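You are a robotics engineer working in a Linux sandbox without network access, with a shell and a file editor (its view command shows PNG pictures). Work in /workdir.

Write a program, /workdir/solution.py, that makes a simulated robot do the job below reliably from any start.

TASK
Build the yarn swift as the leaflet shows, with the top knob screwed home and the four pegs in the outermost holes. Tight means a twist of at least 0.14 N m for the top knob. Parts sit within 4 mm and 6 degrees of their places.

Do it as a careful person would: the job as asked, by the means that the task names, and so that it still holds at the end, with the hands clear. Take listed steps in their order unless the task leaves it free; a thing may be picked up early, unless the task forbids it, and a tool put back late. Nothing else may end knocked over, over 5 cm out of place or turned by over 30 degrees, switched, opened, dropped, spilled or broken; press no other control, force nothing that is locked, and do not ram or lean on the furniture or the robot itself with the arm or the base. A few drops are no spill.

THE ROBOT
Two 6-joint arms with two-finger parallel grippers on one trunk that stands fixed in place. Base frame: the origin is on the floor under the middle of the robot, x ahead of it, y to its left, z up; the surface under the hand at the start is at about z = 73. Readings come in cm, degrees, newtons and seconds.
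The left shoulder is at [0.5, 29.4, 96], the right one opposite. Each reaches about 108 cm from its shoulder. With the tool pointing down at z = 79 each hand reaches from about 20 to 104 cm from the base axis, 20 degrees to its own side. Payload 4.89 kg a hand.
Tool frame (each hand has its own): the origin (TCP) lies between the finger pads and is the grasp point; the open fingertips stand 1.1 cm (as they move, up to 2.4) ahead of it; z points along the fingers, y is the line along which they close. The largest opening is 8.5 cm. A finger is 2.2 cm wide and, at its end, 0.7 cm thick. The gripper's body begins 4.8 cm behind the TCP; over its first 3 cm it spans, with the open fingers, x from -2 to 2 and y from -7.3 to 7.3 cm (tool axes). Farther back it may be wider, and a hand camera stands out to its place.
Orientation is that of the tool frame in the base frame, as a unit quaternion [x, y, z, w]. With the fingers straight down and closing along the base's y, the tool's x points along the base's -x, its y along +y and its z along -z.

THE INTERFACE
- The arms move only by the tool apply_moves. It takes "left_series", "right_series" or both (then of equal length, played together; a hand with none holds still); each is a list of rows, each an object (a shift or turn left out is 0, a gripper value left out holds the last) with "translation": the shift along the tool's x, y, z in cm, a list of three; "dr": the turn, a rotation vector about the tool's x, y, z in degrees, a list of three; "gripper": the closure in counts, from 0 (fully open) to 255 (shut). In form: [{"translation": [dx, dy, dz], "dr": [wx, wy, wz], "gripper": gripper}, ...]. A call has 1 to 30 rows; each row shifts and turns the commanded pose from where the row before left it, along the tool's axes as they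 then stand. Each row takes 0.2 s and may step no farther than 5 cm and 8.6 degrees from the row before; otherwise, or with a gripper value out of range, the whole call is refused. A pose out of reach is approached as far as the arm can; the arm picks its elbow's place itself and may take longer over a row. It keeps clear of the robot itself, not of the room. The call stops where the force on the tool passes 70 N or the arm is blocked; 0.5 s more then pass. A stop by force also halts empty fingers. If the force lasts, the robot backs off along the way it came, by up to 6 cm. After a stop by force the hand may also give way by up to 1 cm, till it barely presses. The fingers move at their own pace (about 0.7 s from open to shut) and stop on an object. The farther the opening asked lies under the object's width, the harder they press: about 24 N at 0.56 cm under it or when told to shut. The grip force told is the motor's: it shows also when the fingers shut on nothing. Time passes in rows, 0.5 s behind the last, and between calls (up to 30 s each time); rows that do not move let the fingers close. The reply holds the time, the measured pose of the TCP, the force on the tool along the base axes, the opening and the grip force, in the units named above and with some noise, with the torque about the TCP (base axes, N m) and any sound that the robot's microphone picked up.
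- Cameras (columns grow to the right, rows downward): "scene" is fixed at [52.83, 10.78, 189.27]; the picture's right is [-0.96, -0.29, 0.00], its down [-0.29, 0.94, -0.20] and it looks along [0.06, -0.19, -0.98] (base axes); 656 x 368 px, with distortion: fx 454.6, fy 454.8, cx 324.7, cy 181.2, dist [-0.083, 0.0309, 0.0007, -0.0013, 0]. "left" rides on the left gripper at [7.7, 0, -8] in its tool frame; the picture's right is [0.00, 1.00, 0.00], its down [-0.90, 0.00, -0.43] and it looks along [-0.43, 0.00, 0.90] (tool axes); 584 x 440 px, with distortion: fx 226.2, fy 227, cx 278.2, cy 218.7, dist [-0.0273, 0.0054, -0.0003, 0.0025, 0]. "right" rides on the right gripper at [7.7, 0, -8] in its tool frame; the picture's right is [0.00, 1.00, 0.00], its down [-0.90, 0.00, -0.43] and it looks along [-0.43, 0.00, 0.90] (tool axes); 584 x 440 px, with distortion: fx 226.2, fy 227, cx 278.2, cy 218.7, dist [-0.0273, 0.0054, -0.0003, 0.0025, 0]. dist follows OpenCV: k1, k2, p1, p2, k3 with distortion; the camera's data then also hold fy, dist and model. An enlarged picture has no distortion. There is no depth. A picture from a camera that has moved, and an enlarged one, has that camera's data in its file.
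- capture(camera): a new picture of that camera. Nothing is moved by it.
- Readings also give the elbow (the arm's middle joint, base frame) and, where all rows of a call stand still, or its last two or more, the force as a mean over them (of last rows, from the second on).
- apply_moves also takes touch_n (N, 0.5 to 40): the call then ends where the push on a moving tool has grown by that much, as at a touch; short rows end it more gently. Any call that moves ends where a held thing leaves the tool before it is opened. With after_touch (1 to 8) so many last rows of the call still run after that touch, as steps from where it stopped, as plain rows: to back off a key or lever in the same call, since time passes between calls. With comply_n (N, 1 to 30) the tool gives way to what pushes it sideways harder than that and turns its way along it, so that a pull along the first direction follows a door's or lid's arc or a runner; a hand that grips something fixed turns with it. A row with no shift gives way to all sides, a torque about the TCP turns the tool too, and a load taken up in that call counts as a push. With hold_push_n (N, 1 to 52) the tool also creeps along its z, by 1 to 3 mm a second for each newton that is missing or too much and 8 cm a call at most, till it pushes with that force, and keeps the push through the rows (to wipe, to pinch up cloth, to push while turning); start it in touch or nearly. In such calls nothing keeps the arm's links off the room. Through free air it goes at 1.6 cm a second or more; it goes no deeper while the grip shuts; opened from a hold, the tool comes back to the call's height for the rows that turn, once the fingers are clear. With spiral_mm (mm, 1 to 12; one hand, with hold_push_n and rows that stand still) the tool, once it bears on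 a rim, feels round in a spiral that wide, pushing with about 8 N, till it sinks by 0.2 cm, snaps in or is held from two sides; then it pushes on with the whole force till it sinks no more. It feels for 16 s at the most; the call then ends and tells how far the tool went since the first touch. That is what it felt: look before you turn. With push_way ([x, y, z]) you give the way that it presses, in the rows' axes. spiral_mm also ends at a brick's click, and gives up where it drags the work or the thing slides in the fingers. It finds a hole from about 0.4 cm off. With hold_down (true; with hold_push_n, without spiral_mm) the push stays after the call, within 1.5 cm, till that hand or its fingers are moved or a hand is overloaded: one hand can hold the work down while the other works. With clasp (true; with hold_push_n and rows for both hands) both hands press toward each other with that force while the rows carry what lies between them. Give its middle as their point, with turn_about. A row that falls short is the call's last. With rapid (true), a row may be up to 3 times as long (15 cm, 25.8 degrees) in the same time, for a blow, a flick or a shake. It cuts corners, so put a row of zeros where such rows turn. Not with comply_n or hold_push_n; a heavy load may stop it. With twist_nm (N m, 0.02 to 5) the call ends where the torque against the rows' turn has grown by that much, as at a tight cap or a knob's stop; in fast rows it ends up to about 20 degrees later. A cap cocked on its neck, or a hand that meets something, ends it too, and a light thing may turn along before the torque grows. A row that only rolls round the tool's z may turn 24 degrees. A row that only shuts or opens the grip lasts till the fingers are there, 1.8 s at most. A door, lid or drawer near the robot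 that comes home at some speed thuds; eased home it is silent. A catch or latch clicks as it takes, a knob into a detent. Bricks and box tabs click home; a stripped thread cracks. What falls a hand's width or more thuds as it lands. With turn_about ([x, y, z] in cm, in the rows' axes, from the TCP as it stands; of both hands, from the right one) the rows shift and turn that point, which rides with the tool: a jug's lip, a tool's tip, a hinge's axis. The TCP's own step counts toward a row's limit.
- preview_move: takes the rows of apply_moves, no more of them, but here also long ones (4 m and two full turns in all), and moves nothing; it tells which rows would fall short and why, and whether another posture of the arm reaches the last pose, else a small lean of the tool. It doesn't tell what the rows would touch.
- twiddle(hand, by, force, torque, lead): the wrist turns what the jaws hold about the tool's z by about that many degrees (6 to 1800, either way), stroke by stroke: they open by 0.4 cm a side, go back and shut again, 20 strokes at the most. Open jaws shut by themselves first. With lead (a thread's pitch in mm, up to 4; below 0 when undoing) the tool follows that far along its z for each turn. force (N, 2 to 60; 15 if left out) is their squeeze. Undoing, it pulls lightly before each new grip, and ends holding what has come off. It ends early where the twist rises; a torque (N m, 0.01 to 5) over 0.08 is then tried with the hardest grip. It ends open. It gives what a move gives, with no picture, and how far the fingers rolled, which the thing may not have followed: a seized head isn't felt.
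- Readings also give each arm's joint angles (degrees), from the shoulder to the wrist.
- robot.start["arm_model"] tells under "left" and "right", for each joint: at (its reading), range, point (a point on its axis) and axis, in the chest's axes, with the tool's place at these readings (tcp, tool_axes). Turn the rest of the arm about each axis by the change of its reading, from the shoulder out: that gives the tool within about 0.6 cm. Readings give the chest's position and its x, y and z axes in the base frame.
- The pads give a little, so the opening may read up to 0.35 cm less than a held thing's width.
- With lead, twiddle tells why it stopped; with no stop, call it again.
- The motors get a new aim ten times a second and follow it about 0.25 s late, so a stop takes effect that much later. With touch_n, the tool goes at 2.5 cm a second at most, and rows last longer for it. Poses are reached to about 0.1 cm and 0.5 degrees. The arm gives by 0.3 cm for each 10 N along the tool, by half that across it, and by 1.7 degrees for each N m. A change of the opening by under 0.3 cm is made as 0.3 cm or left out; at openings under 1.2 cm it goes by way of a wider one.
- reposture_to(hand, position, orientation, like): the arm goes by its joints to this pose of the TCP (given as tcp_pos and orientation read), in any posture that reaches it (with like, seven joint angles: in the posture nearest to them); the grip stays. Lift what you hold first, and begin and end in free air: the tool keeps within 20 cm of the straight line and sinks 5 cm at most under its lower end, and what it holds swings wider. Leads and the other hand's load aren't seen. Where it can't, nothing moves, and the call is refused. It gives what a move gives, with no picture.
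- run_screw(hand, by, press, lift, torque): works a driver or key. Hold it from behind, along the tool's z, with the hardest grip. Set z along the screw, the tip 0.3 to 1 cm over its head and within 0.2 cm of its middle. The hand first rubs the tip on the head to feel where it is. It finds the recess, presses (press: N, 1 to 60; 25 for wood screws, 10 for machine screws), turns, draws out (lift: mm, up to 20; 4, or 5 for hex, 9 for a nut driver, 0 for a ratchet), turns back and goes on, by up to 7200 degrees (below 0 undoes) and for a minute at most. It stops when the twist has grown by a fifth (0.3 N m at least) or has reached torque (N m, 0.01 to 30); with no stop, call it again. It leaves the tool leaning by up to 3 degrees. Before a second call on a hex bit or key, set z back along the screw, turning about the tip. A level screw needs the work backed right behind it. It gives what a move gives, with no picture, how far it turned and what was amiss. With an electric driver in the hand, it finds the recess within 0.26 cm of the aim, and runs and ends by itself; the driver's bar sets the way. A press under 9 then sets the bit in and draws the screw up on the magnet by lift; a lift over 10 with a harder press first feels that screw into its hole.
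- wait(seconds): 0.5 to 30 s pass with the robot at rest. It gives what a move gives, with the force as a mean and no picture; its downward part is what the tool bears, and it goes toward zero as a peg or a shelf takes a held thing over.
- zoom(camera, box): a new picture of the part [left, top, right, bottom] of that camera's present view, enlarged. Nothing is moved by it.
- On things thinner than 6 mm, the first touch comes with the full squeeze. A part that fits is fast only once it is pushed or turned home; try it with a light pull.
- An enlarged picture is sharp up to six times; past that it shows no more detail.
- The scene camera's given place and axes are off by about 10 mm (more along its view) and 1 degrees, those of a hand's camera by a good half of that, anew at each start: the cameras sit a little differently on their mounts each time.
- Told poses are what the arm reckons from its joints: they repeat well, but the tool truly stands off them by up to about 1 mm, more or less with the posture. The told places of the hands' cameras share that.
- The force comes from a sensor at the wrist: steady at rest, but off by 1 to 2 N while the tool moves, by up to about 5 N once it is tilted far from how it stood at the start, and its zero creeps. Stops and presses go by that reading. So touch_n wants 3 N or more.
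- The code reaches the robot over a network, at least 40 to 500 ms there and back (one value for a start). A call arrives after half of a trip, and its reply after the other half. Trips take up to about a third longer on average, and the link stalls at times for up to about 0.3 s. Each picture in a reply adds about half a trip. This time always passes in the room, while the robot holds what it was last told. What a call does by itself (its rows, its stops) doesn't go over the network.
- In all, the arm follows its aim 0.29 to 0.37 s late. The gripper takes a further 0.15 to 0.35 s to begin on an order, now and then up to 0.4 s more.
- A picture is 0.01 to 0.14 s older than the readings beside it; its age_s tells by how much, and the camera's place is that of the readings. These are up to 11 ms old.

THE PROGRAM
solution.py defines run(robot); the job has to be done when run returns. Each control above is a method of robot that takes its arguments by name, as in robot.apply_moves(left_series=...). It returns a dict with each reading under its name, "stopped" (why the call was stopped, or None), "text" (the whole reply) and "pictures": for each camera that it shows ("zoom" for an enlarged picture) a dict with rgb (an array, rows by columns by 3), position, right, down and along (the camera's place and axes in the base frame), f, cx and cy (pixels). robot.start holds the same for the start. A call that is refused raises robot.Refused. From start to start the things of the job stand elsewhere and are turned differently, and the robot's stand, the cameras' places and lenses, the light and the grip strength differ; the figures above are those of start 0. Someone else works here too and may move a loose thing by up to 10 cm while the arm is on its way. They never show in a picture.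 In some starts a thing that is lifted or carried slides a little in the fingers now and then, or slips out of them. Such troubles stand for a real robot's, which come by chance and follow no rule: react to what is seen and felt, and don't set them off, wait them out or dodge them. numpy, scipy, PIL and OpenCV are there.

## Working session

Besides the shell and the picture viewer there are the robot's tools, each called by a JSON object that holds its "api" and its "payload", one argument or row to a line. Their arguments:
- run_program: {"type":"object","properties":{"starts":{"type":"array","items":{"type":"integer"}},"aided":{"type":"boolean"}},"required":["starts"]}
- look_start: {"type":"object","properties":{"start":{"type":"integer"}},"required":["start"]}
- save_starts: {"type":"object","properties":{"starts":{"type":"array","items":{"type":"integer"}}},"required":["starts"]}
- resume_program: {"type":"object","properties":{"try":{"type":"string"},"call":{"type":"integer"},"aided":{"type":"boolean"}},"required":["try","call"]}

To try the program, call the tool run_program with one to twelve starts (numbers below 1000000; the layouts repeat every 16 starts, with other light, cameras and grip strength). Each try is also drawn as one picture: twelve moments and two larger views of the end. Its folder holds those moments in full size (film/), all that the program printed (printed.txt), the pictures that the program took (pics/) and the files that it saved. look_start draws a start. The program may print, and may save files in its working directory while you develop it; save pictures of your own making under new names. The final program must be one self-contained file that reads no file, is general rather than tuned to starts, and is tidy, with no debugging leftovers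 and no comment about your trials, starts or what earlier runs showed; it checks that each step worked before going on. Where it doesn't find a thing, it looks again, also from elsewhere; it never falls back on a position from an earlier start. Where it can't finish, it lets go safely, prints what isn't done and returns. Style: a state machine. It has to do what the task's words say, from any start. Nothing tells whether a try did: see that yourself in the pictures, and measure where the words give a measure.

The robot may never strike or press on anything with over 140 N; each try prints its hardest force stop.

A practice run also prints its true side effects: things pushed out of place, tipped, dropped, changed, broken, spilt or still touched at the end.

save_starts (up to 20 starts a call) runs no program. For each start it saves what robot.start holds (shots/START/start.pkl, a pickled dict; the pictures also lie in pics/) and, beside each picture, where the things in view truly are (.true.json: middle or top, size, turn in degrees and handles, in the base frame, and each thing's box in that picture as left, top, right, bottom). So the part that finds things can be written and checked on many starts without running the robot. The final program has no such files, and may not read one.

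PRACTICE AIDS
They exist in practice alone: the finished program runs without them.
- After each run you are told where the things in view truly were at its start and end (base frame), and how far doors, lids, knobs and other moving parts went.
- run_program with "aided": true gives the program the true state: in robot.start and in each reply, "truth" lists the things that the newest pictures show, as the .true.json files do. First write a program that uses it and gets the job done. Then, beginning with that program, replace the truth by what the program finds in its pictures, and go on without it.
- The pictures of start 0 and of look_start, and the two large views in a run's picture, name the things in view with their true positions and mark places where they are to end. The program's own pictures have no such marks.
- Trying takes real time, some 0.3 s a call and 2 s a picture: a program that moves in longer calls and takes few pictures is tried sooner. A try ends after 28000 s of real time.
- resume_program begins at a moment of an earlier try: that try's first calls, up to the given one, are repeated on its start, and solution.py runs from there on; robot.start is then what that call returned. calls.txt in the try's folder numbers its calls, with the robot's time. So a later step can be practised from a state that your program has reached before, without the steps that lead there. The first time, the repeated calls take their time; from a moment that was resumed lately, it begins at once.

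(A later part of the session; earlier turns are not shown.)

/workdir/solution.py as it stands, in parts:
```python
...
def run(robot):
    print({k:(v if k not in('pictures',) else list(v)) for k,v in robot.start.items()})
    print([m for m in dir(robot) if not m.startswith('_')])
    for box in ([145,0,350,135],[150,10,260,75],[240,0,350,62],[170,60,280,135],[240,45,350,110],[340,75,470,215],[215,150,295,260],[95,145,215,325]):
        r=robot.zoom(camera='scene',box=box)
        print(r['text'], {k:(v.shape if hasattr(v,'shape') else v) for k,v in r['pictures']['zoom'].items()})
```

View /workdir/runs/002_start0/pics/001_zoom.png

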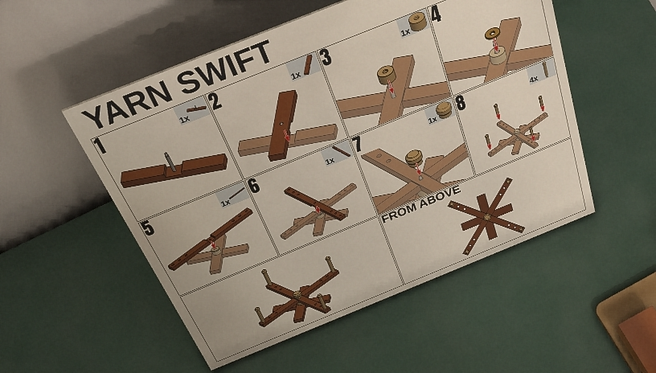

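View /workdir/runs/002_start0/pics/002_zoom.png

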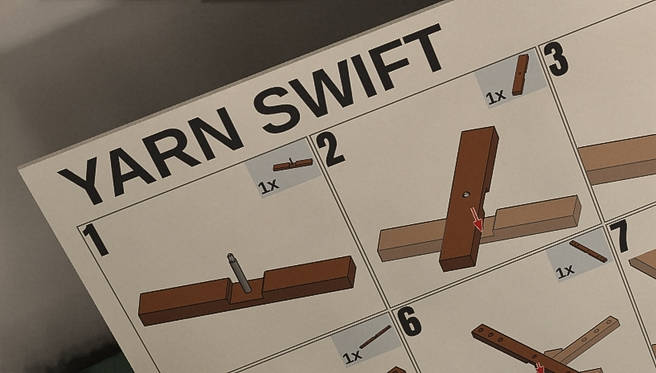

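View /workdir/runs/002_start0/pics/003_zoom.png

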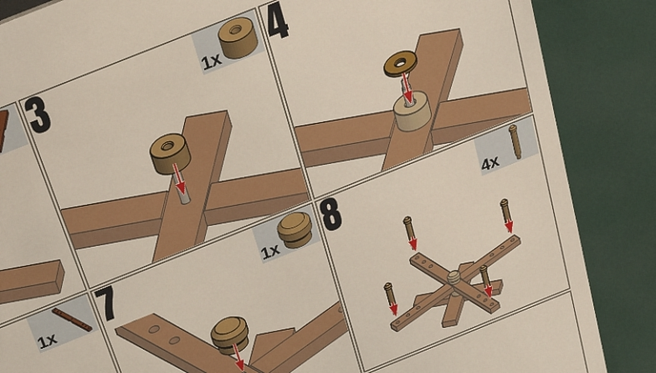

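View /workdir/runs/002_start0/pics/004_zoom.png

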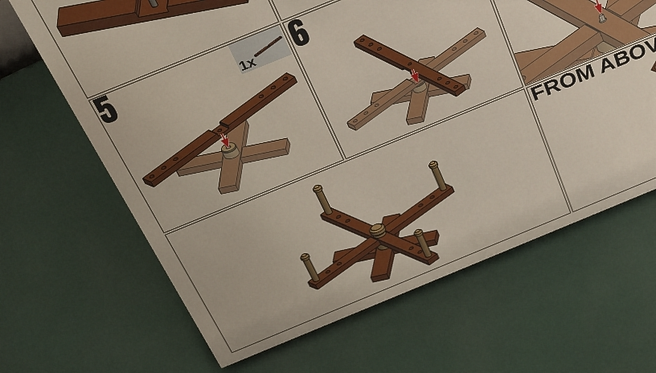

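View /workdir/runs/002_start0/pics/005_zoom.png

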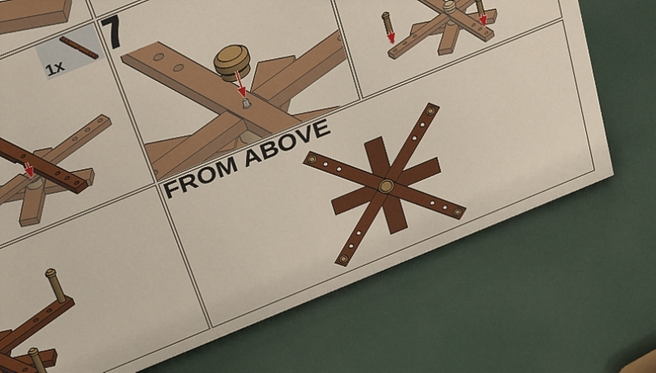

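View /workdir/runs/002_start0/pics/006_zoom.png

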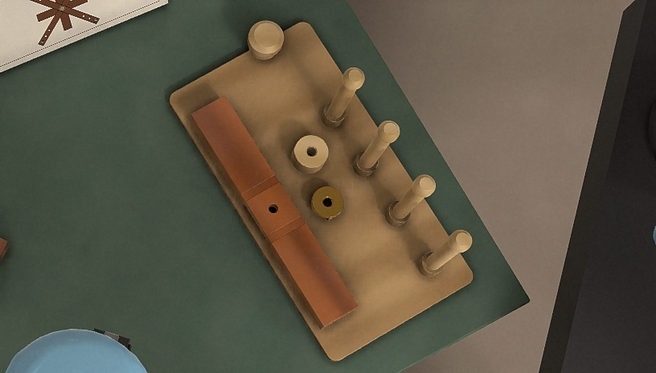

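View /workdir/runs/002_start0/pics/007_zoom.png

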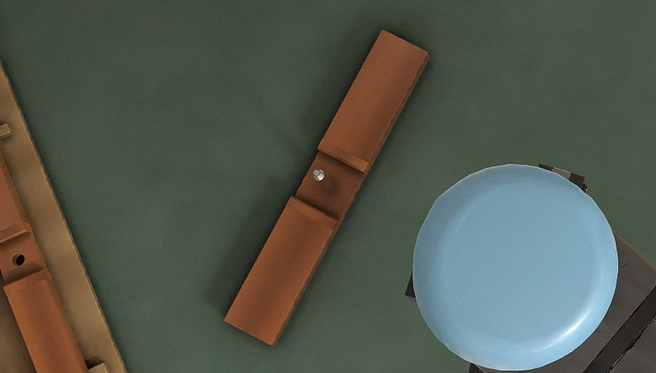

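View /workdir/runs/002_start0/pics/008_zoom.png

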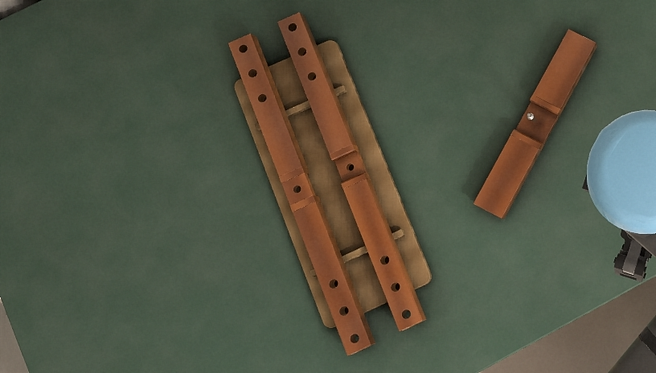

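View /workdir/runs/002_start0/film.png

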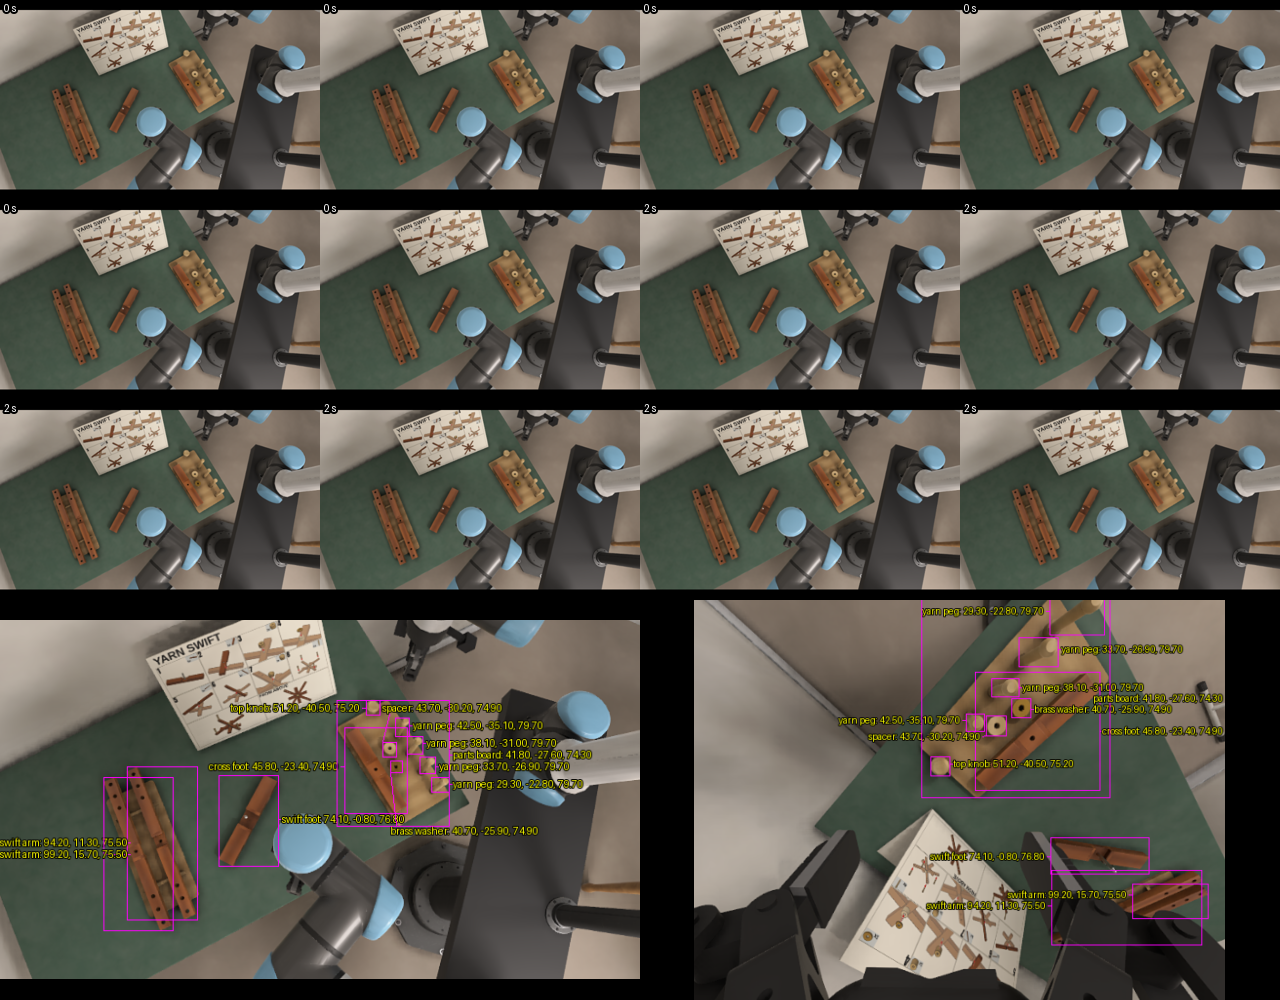

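```bash
cd /workdir && mkdir -p dev && cat > dev/ov.py << 'EOF'
import pickle, json, numpy as np, cv2
ims=[]
for s in range(16):
    d=pickle.load(open(f'shots/{s}/start.pkl','rb'))
    im=d['pictures']['scene']['rgb'][:,:,::-1].copy()
    cv2.putText(im,str(s),(10,30),0,1,(0,255,255),2)
    ims.append(im)
    t=json.load(open(f'shots/{s}/pics/000_scene.true.json'))['things']
    p=d['pictures']['scene']
    print('==',s, im.shape, np.round(p['position'],1), np.round(p['along'],2), np.round(p['right'],2), p['f'], d['left_tcp_pos'], d['right_tcp_pos'], d['chest position'], d['left_orientation'], d['right_orientation'])
    for k in t: print('   ',k['name'],k['centre'],k['size'],k['yaw'],k['tilt'],k['foot_top_z'])
for k in range(2):
    rows=[np.hstack(ims[k*8+2*i:k*8+2*i+2]) for i in range(4)]
    cv2.imwrite(f'dev/ov{k}.png',np.vstack(rows))
EOF
python3 dev/ov.py
```

```text
== 0 (368, 656, 3) [ 52.8  10.8 189.3] [ 0.06 -0.19 -0.98] [-0.96 -0.29  0.  ] 454.6 [55.76, 5.65, 104.96] [46.49, -39.39, 107.47] [0.02, -0.02, 95.99] [0.0, 1.0, 0.0, 0.0] [0.0, 1.0, 0.0, 0.0]
    swift foot [74.1, -0.8, 76.8] [25.0, 4.0, 7.6] -100.0 0 [73.0, 80.6]
    cross foot [45.8, -23.4, 74.9] [25.0, 4.0, 2.2] -43.0 0 [73.8, 76.0]
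    spacer [43.7, -30.2, 74.9] [3.4, 3.2, 2.2] 37.0 0 [73.8, 76.0]
    brass washer [40.7, -25.9, 74.9] [3.2, 3.0, 0.4] -133.0 0 [74.7, 75.1]
    swift arm [94.2, 11.3, 75.5] [42.0, 3.0, 1.8] -48.0 0 [74.6, 76.4]
    swift arm [99.2, 15.7, 75.5] [42.0, 3.0, 1.8] -48.0 180 [74.6, 76.4]
    yarn peg [29.3, -22.8, 79.7] [2.0, 2.0, 11.5] -133.0 0 [74.0, 85.5]
    yarn peg [33.7, -26.9, 79.7] [2.0, 2.0, 11.5] -133.0 0 [74.0, 85.5]
    yarn peg [38.1, -31.0, 79.7] [2.0, 2.0, 11.5] -133.0 0 [74.0, 85.5]
    yarn peg [42.5, -35.1, 79.7] [2.0, 2.0, 11.5] -133.0 0 [74.0, 85.5]
    top knob [51.2, -40.5, 75.2] [3.6, 3.6, 2.9] 48.0 0 [73.8, 76.7]
    parts board [41.8, -27.6, 74.3] [17.0, 32.0, 2.6] -133.0 0 [73.0, 75.6]
== 1 (368, 656, 3) [ 40.1 -22.7 182.1] [ 0.21  0.21 -0.96] [ 0.7  -0.71  0.  ] 321.4 [70.29, 24.75, 99.08] [58.81, -32.16, 100.68] [-0.0, -0.01, 96.0] [0.0, 1.0, 0.0, 0.0] [0.001, 1.0, 0.001, 0.0]
    swift foot [73.2, 18.2, 76.8] [25.0, 4.0, 7.6] -14.0 0 [73.0, 80.6]
    cross foot [69.5, -16.2, 74.9] [25.0, 4.0, 2.2] 0.0 0 [73.8, 76.0]
    spacer [52.9, -18.4, 74.7] [3.4, 3.2, 2.2] -20.0 30 [72.7, 76.7]
    brass washer [67.5, -21.5, 74.9] [3.2, 3.0, 0.4] -90.0 0 [74.7, 75.1]
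    swift arm [70.1, 38.3, 75.5] [42.0, 3.0, 1.8] 1.0 0 [74.6, 76.4]
    swift arm [75.0, 46.8, 75.5] [42.0, 3.0, 1.8] 0.0 180 [74.6, 76.4]
    yarn peg [57.0, -27.0, 79.7] [2.0, 2.0, 11.5] -90.0 0 [74.0, 85.5]
    yarn peg [63.0, -27.0, 79.7] [2.0, 2.0, 11.5] -90.0 0 [74.0, 85.5]
    yarn peg [69.0, -27.0, 79.7] [2.0, 2.0, 11.5] -90.0 0 [74.0, 85.5]
    yarn peg [75.0, -27.0, 79.7] [2.0, 2.0, 11.5] -90.0 0 [74.0, 85.5]
    top knob [85.4, -26.7, 75.2] [3.6, 3.6, 2.9] 46.0 0 [73.8, 76.7]
    parts board [69.5, -22.0, 74.3] [17.0, 32.0, 2.6] -90.0 0 [73.0, 75.6]
    parts board [75.0, 43.5, 73.8] [14.0, 34.0, 1.6] -90.0 0 [73.0, 74.6]
    leaflet [107.5, 11.0, 86.3] [42.0, 19.3, 26.5] -90.0 0 [73.0, 99.5]
== 2 (368, 656, 3) [ 17.7  29.2 216.5] [ 0.26 -0.14 -0.96] [-0.46 -0.89  0.  ] 465.6 [69.81, 25.84, 98.36] [60.91, -27.65, 100.04] [-0.0, 0.0, 96.02] [0.0, 1.0, 0.0, 0.0] [0.0, 1.0, 0.0, 0.0]
    swift foot [75.5, 18.3, 76.8] [25.0, 4.0, 7.6] 155.0 0 [73.0, 80.6]
    cross foot [48.4, -6.0, 74.9] [25.0, 4.0, 2.2] -43.0 0 [73.8, 76.0]
    spacer [36.2, -3.0, 74.9] [3.4, 3.2, 2.2] -133.0 0 [73.8, 76.0]
    brass washer [43.3, -8.6, 74.9] [3.2, 3.0, 0.4] -133.0 0 [74.7, 75.1]
    swift arm [89.9, 30.8, 75.5] [42.0, 3.0, 1.8] -62.0 0 [74.6, 76.4]
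    swift arm [95.7, 33.9, 75.5] [42.0, 3.0, 1.8] -62.0 180 [74.6, 76.4]
    yarn peg [31.9, -5.5, 79.7] [2.0, 2.0, 11.5] -133.0 0 [74.0, 85.5]
    yarn peg [36.3, -9.6, 79.7] [2.0, 2.0, 11.5] -133.0 0 [74.0, 85.5]
    yarn peg [40.7, -13.6, 79.7] [2.0, 2.0, 11.5] -133.0 0 [74.0, 85.5]
    yarn peg [45.1, -17.7, 79.7] [2.0, 2.0, 11.5] -133.0 0 [74.0, 85.5]
    top knob [53.1, -26.2, 74.9] [3.6, 3.6, 2.9] -156.0 22 [72.7, 77.1]
    leaflet [83.0, -21.0, 86.3] [42.0, 19.3, 26.5] -123.0 0 [73.0, 99.5]
    parts board [92.8, 32.3, 73.8] [14.0, 34.0, 1.6] -152.0 0 [73.0, 74.6]
    parts board [44.4, -10.3, 74.3] [17.0, 32.0, 2.6] -133.0 0 [73.0, 75.6]
== 3 (368, 656, 3) [-18.   11.  140.2] [ 0.82 -0.03 -0.57] [-0.04 -1.    0.  ] 465.6 [54.05, 31.27, 99.59] [56.62, -22.67, 106.91] [-0.01, -0.0, 95.99] [0.0, 1.0, 0.0, 0.0] [0.001, 1.0, 0.001, 0.0]
    swift foot [69.7, 14.3, 76.8] [25.0, 4.0, 7.6] -34.0 0 [73.0, 80.6]
    cross foot [50.1, -6.2, 74.9] [25.0, 4.0, 2.2] -45.0 0 [73.8, 76.0]
    spacer [38.1, -2.6, 74.9] [3.4, 3.2, 2.2] -135.0 0 [73.8, 76.0]
    brass washer [44.9, -8.5, 74.9] [3.2, 3.0, 0.4] -135.0 0 [74.7, 75.1]
    swift arm [87.8, 30.4, 75.0] [42.0, 3.0, 1.8] -67.0 3 [73.0, 77.1]
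    swift arm [96.6, 35.7, 75.5] [42.0, 3.0, 1.8] -53.0 180 [74.6, 76.4]
    yarn peg [33.6, -4.9, 79.7] [2.0, 2.0, 11.5] -135.0 0 [74.0, 85.5]
    yarn peg [37.8, -9.1, 79.7] [2.0, 2.0, 11.5] -135.0 0 [74.0, 85.5]
    yarn peg [42.0, -13.4, 79.7] [2.0, 2.0, 11.5] -135.0 0 [74.0, 85.5]
    yarn peg [46.3, -17.7, 79.7] [2.0, 2.0, 11.5] -135.0 0 [74.0, 85.5]
    top knob [52.1, -18.6, 75.2] [3.6, 3.6, 2.9] 67.0 0 [73.8, 76.7]
    parts board [46.0, -10.3, 74.3] [17.0, 32.0, 2.6] -135.0 0 [73.0, 75.6]
    leaflet [86.1, -13.1, 86.3] [42.0, 19.3, 26.5] -134.0 0 [73.0, 99.5]
== 4 (368, 656, 3) [ 57.2  32.  187.9] [ 0.02 -0.24 -0.97] [-1.  -0.1  0. ] 393.7 [57.15, 16.34, 101.51] [61.35, -34.1, 104.8] [-0.01, -0.01, 96.0] [-0.001, 1.0, 0.0, 0.0] [0.0, 1.0, 0.0, 0.0]
    swift foot [61.9, -4.8, 76.8] [25.0, 4.0, 7.6] 47.0 0 [73.0, 80.6]
    cross foot [48.3, -14.6, 74.9] [25.0, 4.0, 2.2] -45.0 0 [73.8, 76.0]
    spacer [36.3, -11.1, 74.9] [3.4, 3.2, 2.2] -135.0 0 [73.8, 76.0]
    brass washer [43.1, -17.0, 74.9] [3.2, 3.0, 0.4] -135.0 0 [74.7, 75.1]
    swift arm [94.5, 24.2, 75.5] [42.0, 3.0, 1.8] -38.0 0 [74.6, 76.4]
    swift arm [98.6, 29.4, 75.5] [42.0, 3.0, 1.8] -38.0 180 [74.6, 76.4]
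    yarn peg [31.8, -13.4, 79.7] [2.0, 2.0, 11.5] -135.0 0 [74.0, 85.5]
    yarn peg [36.1, -17.7, 79.7] [2.0, 2.0, 11.5] -135.0 0 [74.0, 85.5]
    yarn peg [40.3, -21.9, 79.7] [2.0, 2.0, 11.5] -135.0 0 [74.0, 85.5]
    yarn peg [44.5, -26.2, 79.7] [2.0, 2.0, 11.5] -135.0 0 [74.0, 85.5]
    top knob [50.5, -34.6, 75.2] [3.6, 3.6, 2.9] 170.0 0 [73.8, 76.7]
    leaflet [86.4, -24.3, 86.3] [42.0, 19.3, 26.5] -139.0 0 [73.0, 99.5]
    parts board [44.2, -18.7, 74.3] [17.0, 32.0, 2.6] -135.0 0 [73.0, 75.6]
== 5 (368, 656, 3) [ 49.9  39.8 186.4] [ 0.08 -0.28 -0.96] [-0.96 -0.28  0.  ] 446.9 [59.22, 33.98, 101.49] [57.04, -26.26, 106.02] [0.02, -0.01, 95.99] [0.0, 1.0, 0.001, -0.001] [0.0, 1.0, 0.0, 0.001]
    swift foot [67.4, 5.3, 76.8] [25.0, 4.0, 7.6] -68.0 0 [73.0, 80.6]
    cross foot [50.5, -5.6, 74.9] [25.0, 4.0, 2.2] -51.0 0 [73.8, 76.0]
    spacer [38.4, 6.2, 74.6] [3.4, 3.2, 2.2] -175.0 23 [72.7, 76.6]
    brass washer [45.2, -7.4, 74.9] [3.2, 3.0, 0.4] -141.0 0 [74.7, 75.1]
    swift arm [88.5, 30.8, 75.5] [42.0, 3.0, 1.8] -59.0 0 [74.6, 76.4]
    swift arm [94.2, 34.3, 75.5] [42.0, 3.0, 1.8] -59.0 180 [74.6, 76.4]
    yarn peg [34.3, -2.7, 79.7] [2.0, 2.0, 11.5] -141.0 0 [74.0, 85.5]
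    yarn peg [38.1, -7.4, 79.7] [2.0, 2.0, 11.5] -141.0 0 [74.0, 85.5]
    yarn peg [41.8, -12.0, 79.7] [2.0, 2.0, 11.5] -141.0 0 [74.0, 85.5]
    yarn peg [45.6, -16.7, 79.7] [2.0, 2.0, 11.5] -141.0 0 [74.0, 85.5]
    top knob [49.3, -22.2, 75.2] [3.6, 3.6, 2.9] 166.0 0 [73.8, 76.7]
    parts board [46.0, -9.2, 74.3] [17.0, 32.0, 2.6] -141.0 0 [73.0, 75.6]
    leaflet [87.2, -13.9, 86.3] [42.0, 19.3, 26.5] -128.0 0 [73.0, 99.5]
    parts board [91.4, 32.6, 73.8] [14.0, 34.0, 1.6] -149.0 0 [73.0, 74.6]
== 6 (368, 656, 3) [ 17.2  11.4 214.4] [ 0.3  -0.03 -0.95] [-0.11 -0.99  0.  ] 435.8 [54.84, 23.06, 106.3] [55.9, -26.11, 102.62] [-0.01, 0.01, 96.0] [0.0, 1.0, 0.0, 0.0] [0.0, 1.0, 0.0, 0.0]
    swift foot [71.6, 2.5, 76.8] [25.0, 4.0, 7.6] 66.0 0 [73.0, 80.6]
    cross foot [51.8, -11.1, 74.9] [25.0, 4.0, 2.2] -45.0 0 [73.8, 76.0]
    spacer [39.8, -7.6, 74.9] [3.4, 3.2, 2.2] -135.0 0 [73.8, 76.0]
    brass washer [46.7, -13.4, 74.9] [3.2, 3.0, 0.4] -135.0 0 [74.7, 75.1]
    swift arm [92.2, 28.2, 75.5] [42.0, 3.0, 1.8] -52.0 0 [74.6, 76.4]
    swift arm [97.4, 32.2, 75.5] [42.0, 3.0, 1.8] -52.0 180 [74.6, 76.4]
    yarn peg [35.4, -9.9, 79.7] [2.0, 2.0, 11.5] -135.0 0 [74.0, 85.5]
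    yarn peg [39.6, -14.1, 79.7] [2.0, 2.0, 11.5] -135.0 0 [74.0, 85.5]
    yarn peg [43.8, -18.4, 79.7] [2.0, 2.0, 11.5] -135.0 0 [74.0, 85.5]
    yarn peg [48.1, -22.6, 79.7] [2.0, 2.0, 11.5] -135.0 0 [74.0, 85.5]
    top knob [55.5, -31.8, 74.9] [3.6, 3.6, 2.9] 25.0 22 [72.7, 77.1]
    parts board [47.7, -15.2, 74.3] [17.0, 32.0, 2.6] -135.0 0 [73.0, 75.6]
    leaflet [88.8, -16.6, 86.3] [42.0, 19.3, 26.5] -129.0 0 [73.0, 99.5]
== 7 (368, 656, 3) [ 26.8  -6.4 182.8] [ 0.22 -0.11 -0.97] [-0.44 -0.9   0.  ] 355.1 [61.96, 5.51, 100.89] [50.28, -44.7, 107.95] [-0.0, -0.01, 96.01] [0.0, 1.0, 0.0, 0.0] [0.0, 1.0, 0.0, 0.0]
    swift foot [71.7, -7.1, 76.8] [25.0, 4.0, 7.6] -57.0 0 [73.0, 80.6]
    cross foot [46.9, -31.1, 74.9] [25.0, 4.0, 2.2] -39.0 0 [73.8, 76.0]
    spacer [32.0, -25.7, 74.9] [3.4, 3.2, 2.2] -35.0 0 [73.8, 76.0]
    brass washer [42.0, -34.0, 74.9] [3.2, 3.0, 0.4] -129.0 0 [74.7, 75.1]
    swift arm [88.4, 6.0, 75.5] [42.0, 3.0, 1.8] -35.0 0 [74.6, 76.4]
    swift arm [92.2, 11.4, 75.5] [42.0, 3.0, 1.8] -35.0 180 [74.6, 76.4]
    yarn peg [30.4, -31.7, 79.7] [2.0, 2.0, 11.5] -129.0 0 [74.0, 85.5]
    yarn peg [35.0, -35.5, 79.7] [2.0, 2.0, 11.5] -129.0 0 [74.0, 85.5]
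    yarn peg [39.7, -39.2, 79.7] [2.0, 2.0, 11.5] -129.0 0 [74.0, 85.5]
    yarn peg [44.4, -43.0, 79.7] [2.0, 2.0, 11.5] -129.0 0 [74.0, 85.5]
    top knob [50.1, -47.8, 75.2] [3.6, 3.6, 2.9] -73.0 0 [73.8, 76.7]
    parts board [43.2, -35.6, 74.3] [17.0, 32.0, 2.6] -129.0 0 [73.0, 75.6]
    parts board [90.3, 8.7, 73.8] [14.0, 34.0, 1.6] -125.0 0 [73.0, 74.6]
    leaflet [83.6, -38.1, 86.3] [42.0, 19.3, 26.5] -131.0 0 [73.0, 99.5]
== 8 (368, 656, 3) [ 38.5  11.8 188.6] [ 0.14 -0.15 -0.98] [-0.72 -0.7   0.  ] 458.2 [65.71, 12.23, 98.32] [49.7, -37.95, 105.49] [0.0, -0.0, 96.0] [0.003, 1.0, 0.0, 0.001] [0.0, 1.0, 0.0, 0.0]
    swift foot [75.3, -1.8, 76.8] [25.0, 4.0, 7.6] -152.0 0 [73.0, 80.6]
    cross foot [48.3, -21.7, 74.9] [25.0, 4.0, 2.2] -45.0 0 [73.8, 76.0]
    spacer [33.6, -28.7, 74.6] [3.4, 3.2, 2.2] 139.0 20 [73.0, 76.2]
    brass washer [43.1, -24.0, 74.9] [3.2, 3.0, 0.4] -135.0 0 [74.7, 75.1]
    swift arm [96.1, 15.8, 75.5] [42.0, 3.0, 1.8] -30.0 0 [74.6, 76.4]
    swift arm [99.4, 21.5, 75.5] [42.0, 3.0, 1.8] -30.0 180 [74.6, 76.4]
    yarn peg [31.8, -20.5, 79.7] [2.0, 2.0, 11.5] -135.0 0 [74.0, 85.5]
    yarn peg [36.1, -24.7, 79.7] [2.0, 2.0, 11.5] -135.0 0 [74.0, 85.5]
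    yarn peg [40.3, -29.0, 79.7] [2.0, 2.0, 11.5] -135.0 0 [74.0, 85.5]
    yarn peg [44.5, -33.2, 79.7] [2.0, 2.0, 11.5] -135.0 0 [74.0, 85.5]
    top knob [54.9, -41.1, 74.8] [3.6, 3.6, 2.9] 29.0 76 [71.9, 77.6]
    parts board [44.2, -25.8, 74.3] [17.0, 32.0, 2.6] -135.0 0 [73.0, 75.6]
    leaflet [81.7, -29.8, 86.3] [42.0, 19.3, 26.5] -140.0 0 [73.0, 99.5]
    parts board [97.8, 18.7, 73.8] [14.0, 34.0, 1.6] -120.0 0 [73.0, 74.6]
== 9 (368, 656, 3) [ 24.1 -19.1 187.1] [ 0.2   0.13 -0.97] [ 0.54 -0.84  0.  ] 327.9 [63.9, 21.34, 100.27] [48.25, -37.43, 106.73] [0.0, 0.01, 96.01] [0.0, 1.0, 0.0, 0.0] [0.0, 1.0, 0.0, 0.0]
    swift foot [58.9, 5.0, 76.8] [25.0, 4.0, 7.6] 66.0 0 [73.0, 80.6]
    cross foot [57.6, -20.9, 74.9] [25.0, 4.0, 2.2] -178.0 0 [73.8, 76.0]
    spacer [39.6, -20.8, 74.9] [3.4, 3.2, 2.2] -72.0 0 [73.8, 76.0]
    brass washer [53.3, -26.7, 74.9] [3.2, 3.0, 0.4] -91.0 0 [74.7, 75.1]
    swift arm [65.9, 39.2, 75.5] [42.0, 3.0, 1.8] 10.0 0 [74.6, 76.4]
    swift arm [64.8, 45.7, 75.5] [42.0, 3.0, 1.8] 10.0 180 [74.6, 76.4]
    yarn peg [42.7, -32.0, 79.7] [2.0, 2.0, 11.5] -91.0 0 [74.0, 85.5]
    yarn peg [48.7, -32.1, 79.7] [2.0, 2.0, 11.5] -91.0 0 [74.0, 85.5]
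    yarn peg [54.7, -32.2, 79.7] [2.0, 2.0, 11.5] -91.0 0 [74.0, 85.5]
    yarn peg [60.7, -32.3, 79.7] [2.0, 2.0, 11.5] -91.0 0 [74.0, 85.5]
    top knob [60.5, -27.9, 75.2] [3.6, 3.6, 2.9] 168.0 0 [73.8, 76.7]
    parts board [65.3, 42.5, 73.8] [14.0, 34.0, 1.6] -80.0 0 [73.0, 74.6]
    leaflet [90.8, 6.9, 86.3] [42.0, 19.3, 26.5] -86.0 0 [73.0, 99.5]
    parts board [55.3, -27.2, 74.3] [17.0, 32.0, 2.6] -91.0 0 [73.0, 75.6]
== 10 (368, 656, 3) [ 36.6   4.4 185.8] [ 0.1  -0.06 -0.99] [-0.52 -0.86  0.  ] 343.8 [64.22, 7.61, 99.23] [65.81, -38.91, 98.17] [-0.01, -0.0, 96.02] [0.0, 1.0, 0.0, 0.0] [-0.001, 1.0, 0.0, 0.0]
    swift foot [58.4, -5.3, 76.8] [25.0, 4.0, 7.6] 92.0 0 [73.0, 80.6]
    cross foot [44.7, -16.7, 74.9] [25.0, 4.0, 2.2] -51.0 0 [73.8, 76.0]
    spacer [34.3, -14.3, 74.9] [3.4, 3.2, 2.2] 41.0 0 [73.8, 76.0]
    brass washer [39.3, -18.5, 74.9] [3.2, 3.0, 0.4] -141.0 0 [74.7, 75.1]
    swift arm [84.5, 17.2, 75.5] [42.0, 3.0, 1.8] -31.0 0 [74.6, 76.4]
    swift arm [89.8, 20.7, 75.5] [42.0, 3.0, 1.8] -32.0 180 [74.6, 76.4]
    yarn peg [28.4, -13.8, 79.7] [2.0, 2.0, 11.5] -141.0 0 [74.0, 85.5]
    yarn peg [32.2, -18.5, 79.7] [2.0, 2.0, 11.5] -141.0 0 [74.0, 85.5]
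    yarn peg [35.9, -23.1, 79.7] [2.0, 2.0, 11.5] -141.0 0 [74.0, 85.5]
    yarn peg [39.7, -27.8, 79.7] [2.0, 2.0, 11.5] -141.0 0 [74.0, 85.5]
    top knob [43.4, -24.3, 75.2] [3.6, 3.6, 2.9] 143.0 0 [73.8, 76.7]
    leaflet [81.5, -29.8, 86.3] [42.0, 19.3, 26.5] -125.0 0 [73.0, 99.5]
    parts board [88.1, 17.9, 73.8] [14.0, 34.0, 1.6] -122.0 0 [73.0, 74.6]
    parts board [40.2, -20.4, 74.3] [17.0, 32.0, 2.6] -141.0 0 [73.0, 75.6]
== 11 (368, 656, 3) [ 48.1  15.  190. ] [ 0.13 -0.17 -0.98] [-0.79 -0.61  0.  ] 465.6 [55.98, 3.46, 108.46] [51.79, -44.46, 103.94] [0.01, -0.0, 96.01] [0.0, 1.0, 0.0, 0.001] [0.0, 1.0, 0.0, 0.0]
    swift foot [63.9, -9.7, 76.8] [25.0, 4.0, 7.6] 1.0 0 [73.0, 80.6]
    cross foot [51.8, -21.4, 74.9] [25.0, 4.0, 2.2] 139.0 0 [73.8, 76.0]
    spacer [51.2, -30.0, 74.9] [3.4, 3.2, 2.2] -57.0 0 [73.8, 76.0]
    brass washer [45.3, -23.4, 74.9] [3.2, 3.0, 0.4] -137.0 0 [74.7, 75.1]
    swift arm [95.0, 17.4, 75.5] [42.0, 3.0, 1.8] -62.0 0 [74.6, 76.4]
    swift arm [100.9, 20.5, 75.5] [42.0, 3.0, 1.8] -62.0 180 [74.6, 76.4]
    yarn peg [34.1, -19.4, 79.7] [2.0, 2.0, 11.5] -137.0 0 [74.0, 85.5]
    yarn peg [38.2, -23.8, 79.7] [2.0, 2.0, 11.5] -137.0 0 [74.0, 85.5]
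    yarn peg [42.3, -28.2, 79.7] [2.0, 2.0, 11.5] -137.0 0 [74.0, 85.5]
    yarn peg [46.4, -32.6, 79.7] [2.0, 2.0, 11.5] -137.0 0 [74.0, 85.5]
    top knob [55.2, -36.5, 75.2] [3.6, 3.6, 2.9] 89.0 0 [73.8, 76.7]
    parts board [46.3, -25.2, 74.3] [17.0, 32.0, 2.6] -137.0 0 [73.0, 75.6]
    leaflet [81.5, -32.9, 86.3] [42.0, 19.3, 26.5] -130.0 0 [73.0, 99.5]
== 12 (368, 656, 3) [ 28.5  24.9 179.3] [ 0.28 -0.13 -0.95] [-0.43 -0.9   0.  ] 322.3 [53.11, 30.1, 105.28] [57.82, -25.39, 98.25] [0.0, 0.01, 96.0] [0.0, 1.0, -0.001, 0.001] [0.0, 1.0, 0.001, -0.001]
    swift foot [68.4, 6.8, 76.8] [25.0, 4.0, 7.6] 103.0 0 [73.0, 80.6]
    cross foot [59.2, -17.9, 74.6] [25.0, 4.0, 2.2] -41.0 3 [72.9, 76.3]
    spacer [38.2, 5.0, 74.9] [3.4, 3.2, 2.2] 118.0 0 [73.8, 76.0]
    brass washer [43.1, -8.4, 74.9] [3.2, 3.0, 0.4] -139.0 0 [74.7, 75.1]
    swift arm [88.1, 27.7, 75.5] [42.0, 3.0, 1.8] -31.0 0 [74.6, 76.4]
    swift arm [91.5, 33.4, 75.5] [42.0, 3.0, 1.8] -31.0 180 [74.6, 76.4]
    yarn peg [32.0, -4.2, 79.7] [2.0, 2.0, 11.5] -139.0 0 [74.0, 85.5]
    yarn peg [36.0, -8.7, 79.7] [2.0, 2.0, 11.5] -139.0 0 [74.0, 85.5]
    yarn peg [39.9, -13.2, 79.7] [2.0, 2.0, 11.5] -139.0 0 [74.0, 85.5]
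    yarn peg [43.9, -17.7, 79.7] [2.0, 2.0, 11.5] -139.0 0 [74.0, 85.5]
    top knob [50.8, -20.3, 75.2] [3.6, 3.6, 2.9] -139.0 0 [73.8, 76.7]
    parts board [44.0, -10.3, 74.3] [17.0, 32.0, 2.6] -139.0 0 [73.0, 75.6]
    leaflet [96.0, -12.4, 86.3] [42.0, 19.3, 26.5] -138.0 0 [73.0, 99.5]
== 13 (368, 656, 3) [ 21.6  49.4 191.2] [ 0.21 -0.09 -0.97] [-0.38 -0.93  0.  ] 465.6 [39.04, 57.28, 99.93] [55.83, 5.09, 104.55] [0.01, -0.02, 96.0] [0.001, 1.0, 0.0, 0.0] [0.001, 1.0, 0.001, 0.0]
    swift foot [49.0, 50.9, 76.8] [25.0, 4.0, 7.6] -141.0 0 [73.0, 80.6]
    cross foot [45.5, 15.1, 74.9] [25.0, 4.0, 2.2] -5.0 0 [73.8, 76.0]
    spacer [28.1, 10.5, 74.6] [3.4, 3.2, 2.2] 83.0 21 [73.0, 76.2]
    brass washer [43.1, 10.0, 74.9] [3.2, 3.0, 0.4] -95.0 0 [74.7, 75.1]
    swift arm [52.4, 74.5, 75.5] [42.0, 3.0, 1.8] 5.0 0 [74.6, 76.4]
    swift arm [51.9, 81.1, 75.5] [42.0, 3.0, 1.8] 5.0 180 [74.6, 76.4]
    yarn peg [32.1, 5.4, 79.7] [2.0, 2.0, 11.5] -95.0 0 [74.0, 85.5]
    yarn peg [38.1, 4.9, 79.7] [2.0, 2.0, 11.5] -95.0 0 [74.0, 85.5]
    yarn peg [44.1, 4.3, 79.7] [2.0, 2.0, 11.5] -95.0 0 [74.0, 85.5]
    yarn peg [50.1, 3.8, 79.7] [2.0, 2.0, 11.5] -95.0 0 [74.0, 85.5]
    top knob [60.8, -1.3, 74.9] [3.6, 3.6, 2.9] 171.0 21 [72.6, 77.1]
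    parts board [45.0, 9.3, 74.3] [17.0, 32.0, 2.6] -95.0 0 [73.0, 75.6]
    parts board [52.2, 77.8, 73.8] [14.0, 34.0, 1.6] -85.0 0 [73.0, 74.6]
    leaflet [79.7, 33.4, 86.3] [42.0, 19.3, 26.5] -101.0 0 [73.0, 99.5]
== 14 (368, 656, 3) [ 43.2   8.3 182.4] [ 0.16 -0.07 -0.98] [-0.42 -0.91  0.  ] 310.6 [55.22, 9.59, 97.73] [54.41, -35.46, 98.85] [0.0, -0.0, 96.0] [0.0, 1.0, 0.0, 0.0] [-0.001, 1.0, 0.0, -0.001]
    swift foot [70.5, -1.0, 76.8] [25.0, 4.0, 7.6] -48.0 0 [73.0, 80.6]
    cross foot [47.8, -11.2, 74.8] [25.0, 4.0, 2.2] 124.0 6 [73.2, 76.3]
    spacer [59.7, -33.8, 74.7] [3.4, 3.2, 2.2] 139.0 26 [72.9, 76.5]
    brass washer [46.7, -20.5, 74.9] [3.2, 3.0, 0.4] -135.0 0 [74.7, 75.1]
    swift arm [92.6, 18.0, 75.5] [42.0, 3.0, 1.8] -48.0 0 [74.6, 76.4]
    swift arm [97.5, 22.4, 75.5] [42.0, 3.0, 1.8] -48.0 180 [74.6, 76.4]
    yarn peg [35.4, -17.0, 79.7] [2.0, 2.0, 11.5] -135.0 0 [74.0, 85.5]
    yarn peg [39.6, -21.2, 79.7] [2.0, 2.0, 11.5] -135.0 0 [74.0, 85.5]
    yarn peg [43.8, -25.5, 79.7] [2.0, 2.0, 11.5] -135.0 0 [74.0, 85.5]
    yarn peg [48.1, -29.7, 79.7] [2.0, 2.0, 11.5] -135.0 0 [74.0, 85.5]
    top knob [57.7, -24.9, 75.2] [3.6, 3.6, 2.9] -54.0 0 [73.8, 76.7]
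    parts board [47.7, -22.3, 74.3] [17.0, 32.0, 2.6] -135.0 0 [73.0, 75.6]
== 15 (368, 656, 3) [ 27.9  -5.  184.3] [ 0.26 -0.08 -0.96] [-0.3  -0.95  0.  ] 335.5 [56.02, -0.5, 101.99] [48.81, -45.8, 103.55] [0.01, 0.0, 96.0] [-0.002, 1.0, 0.002, 0.002] [-0.001, 1.0, -0.001, 0.001]
    swift foot [63.3, -7.8, 76.8] [25.0, 4.0, 7.6] 146.0 0 [73.0, 80.6]
    cross foot [51.2, -28.1, 74.9] [25.0, 4.0, 2.2] -49.0 0 [73.8, 76.0]
    spacer [33.8, -23.3, 74.9] [3.4, 3.2, 2.2] 54.0 0 [73.8, 76.0]
    brass washer [44.0, -31.4, 74.9] [3.2, 3.0, 0.4] -134.0 0 [74.7, 75.1]
    swift arm [100.7, 16.1, 73.9] [42.0, 3.0, 1.8] -57.0 0 [73.0, 74.8]
    swift arm [92.8, 17.9, 75.5] [42.0, 3.0, 1.8] -57.0 180 [74.6, 76.4]
    yarn peg [32.6, -28.0, 79.7] [2.0, 2.0, 11.5] -134.0 0 [74.0, 85.5]
    yarn peg [36.9, -32.2, 79.7] [2.0, 2.0, 11.5] -134.0 0 [74.0, 85.5]
    yarn peg [41.2, -36.4, 79.7] [2.0, 2.0, 11.5] -134.0 0 [74.0, 85.5]
    yarn peg [45.5, -40.6, 79.7] [2.0, 2.0, 11.5] -134.0 0 [74.0, 85.5]
    top knob [48.1, -36.6, 75.2] [3.6, 3.6, 2.9] 117.0 0 [73.8, 76.7]
    parts board [45.0, -33.1, 74.3] [17.0, 32.0, 2.6] -134.0 0 [73.0, 75.6]
```

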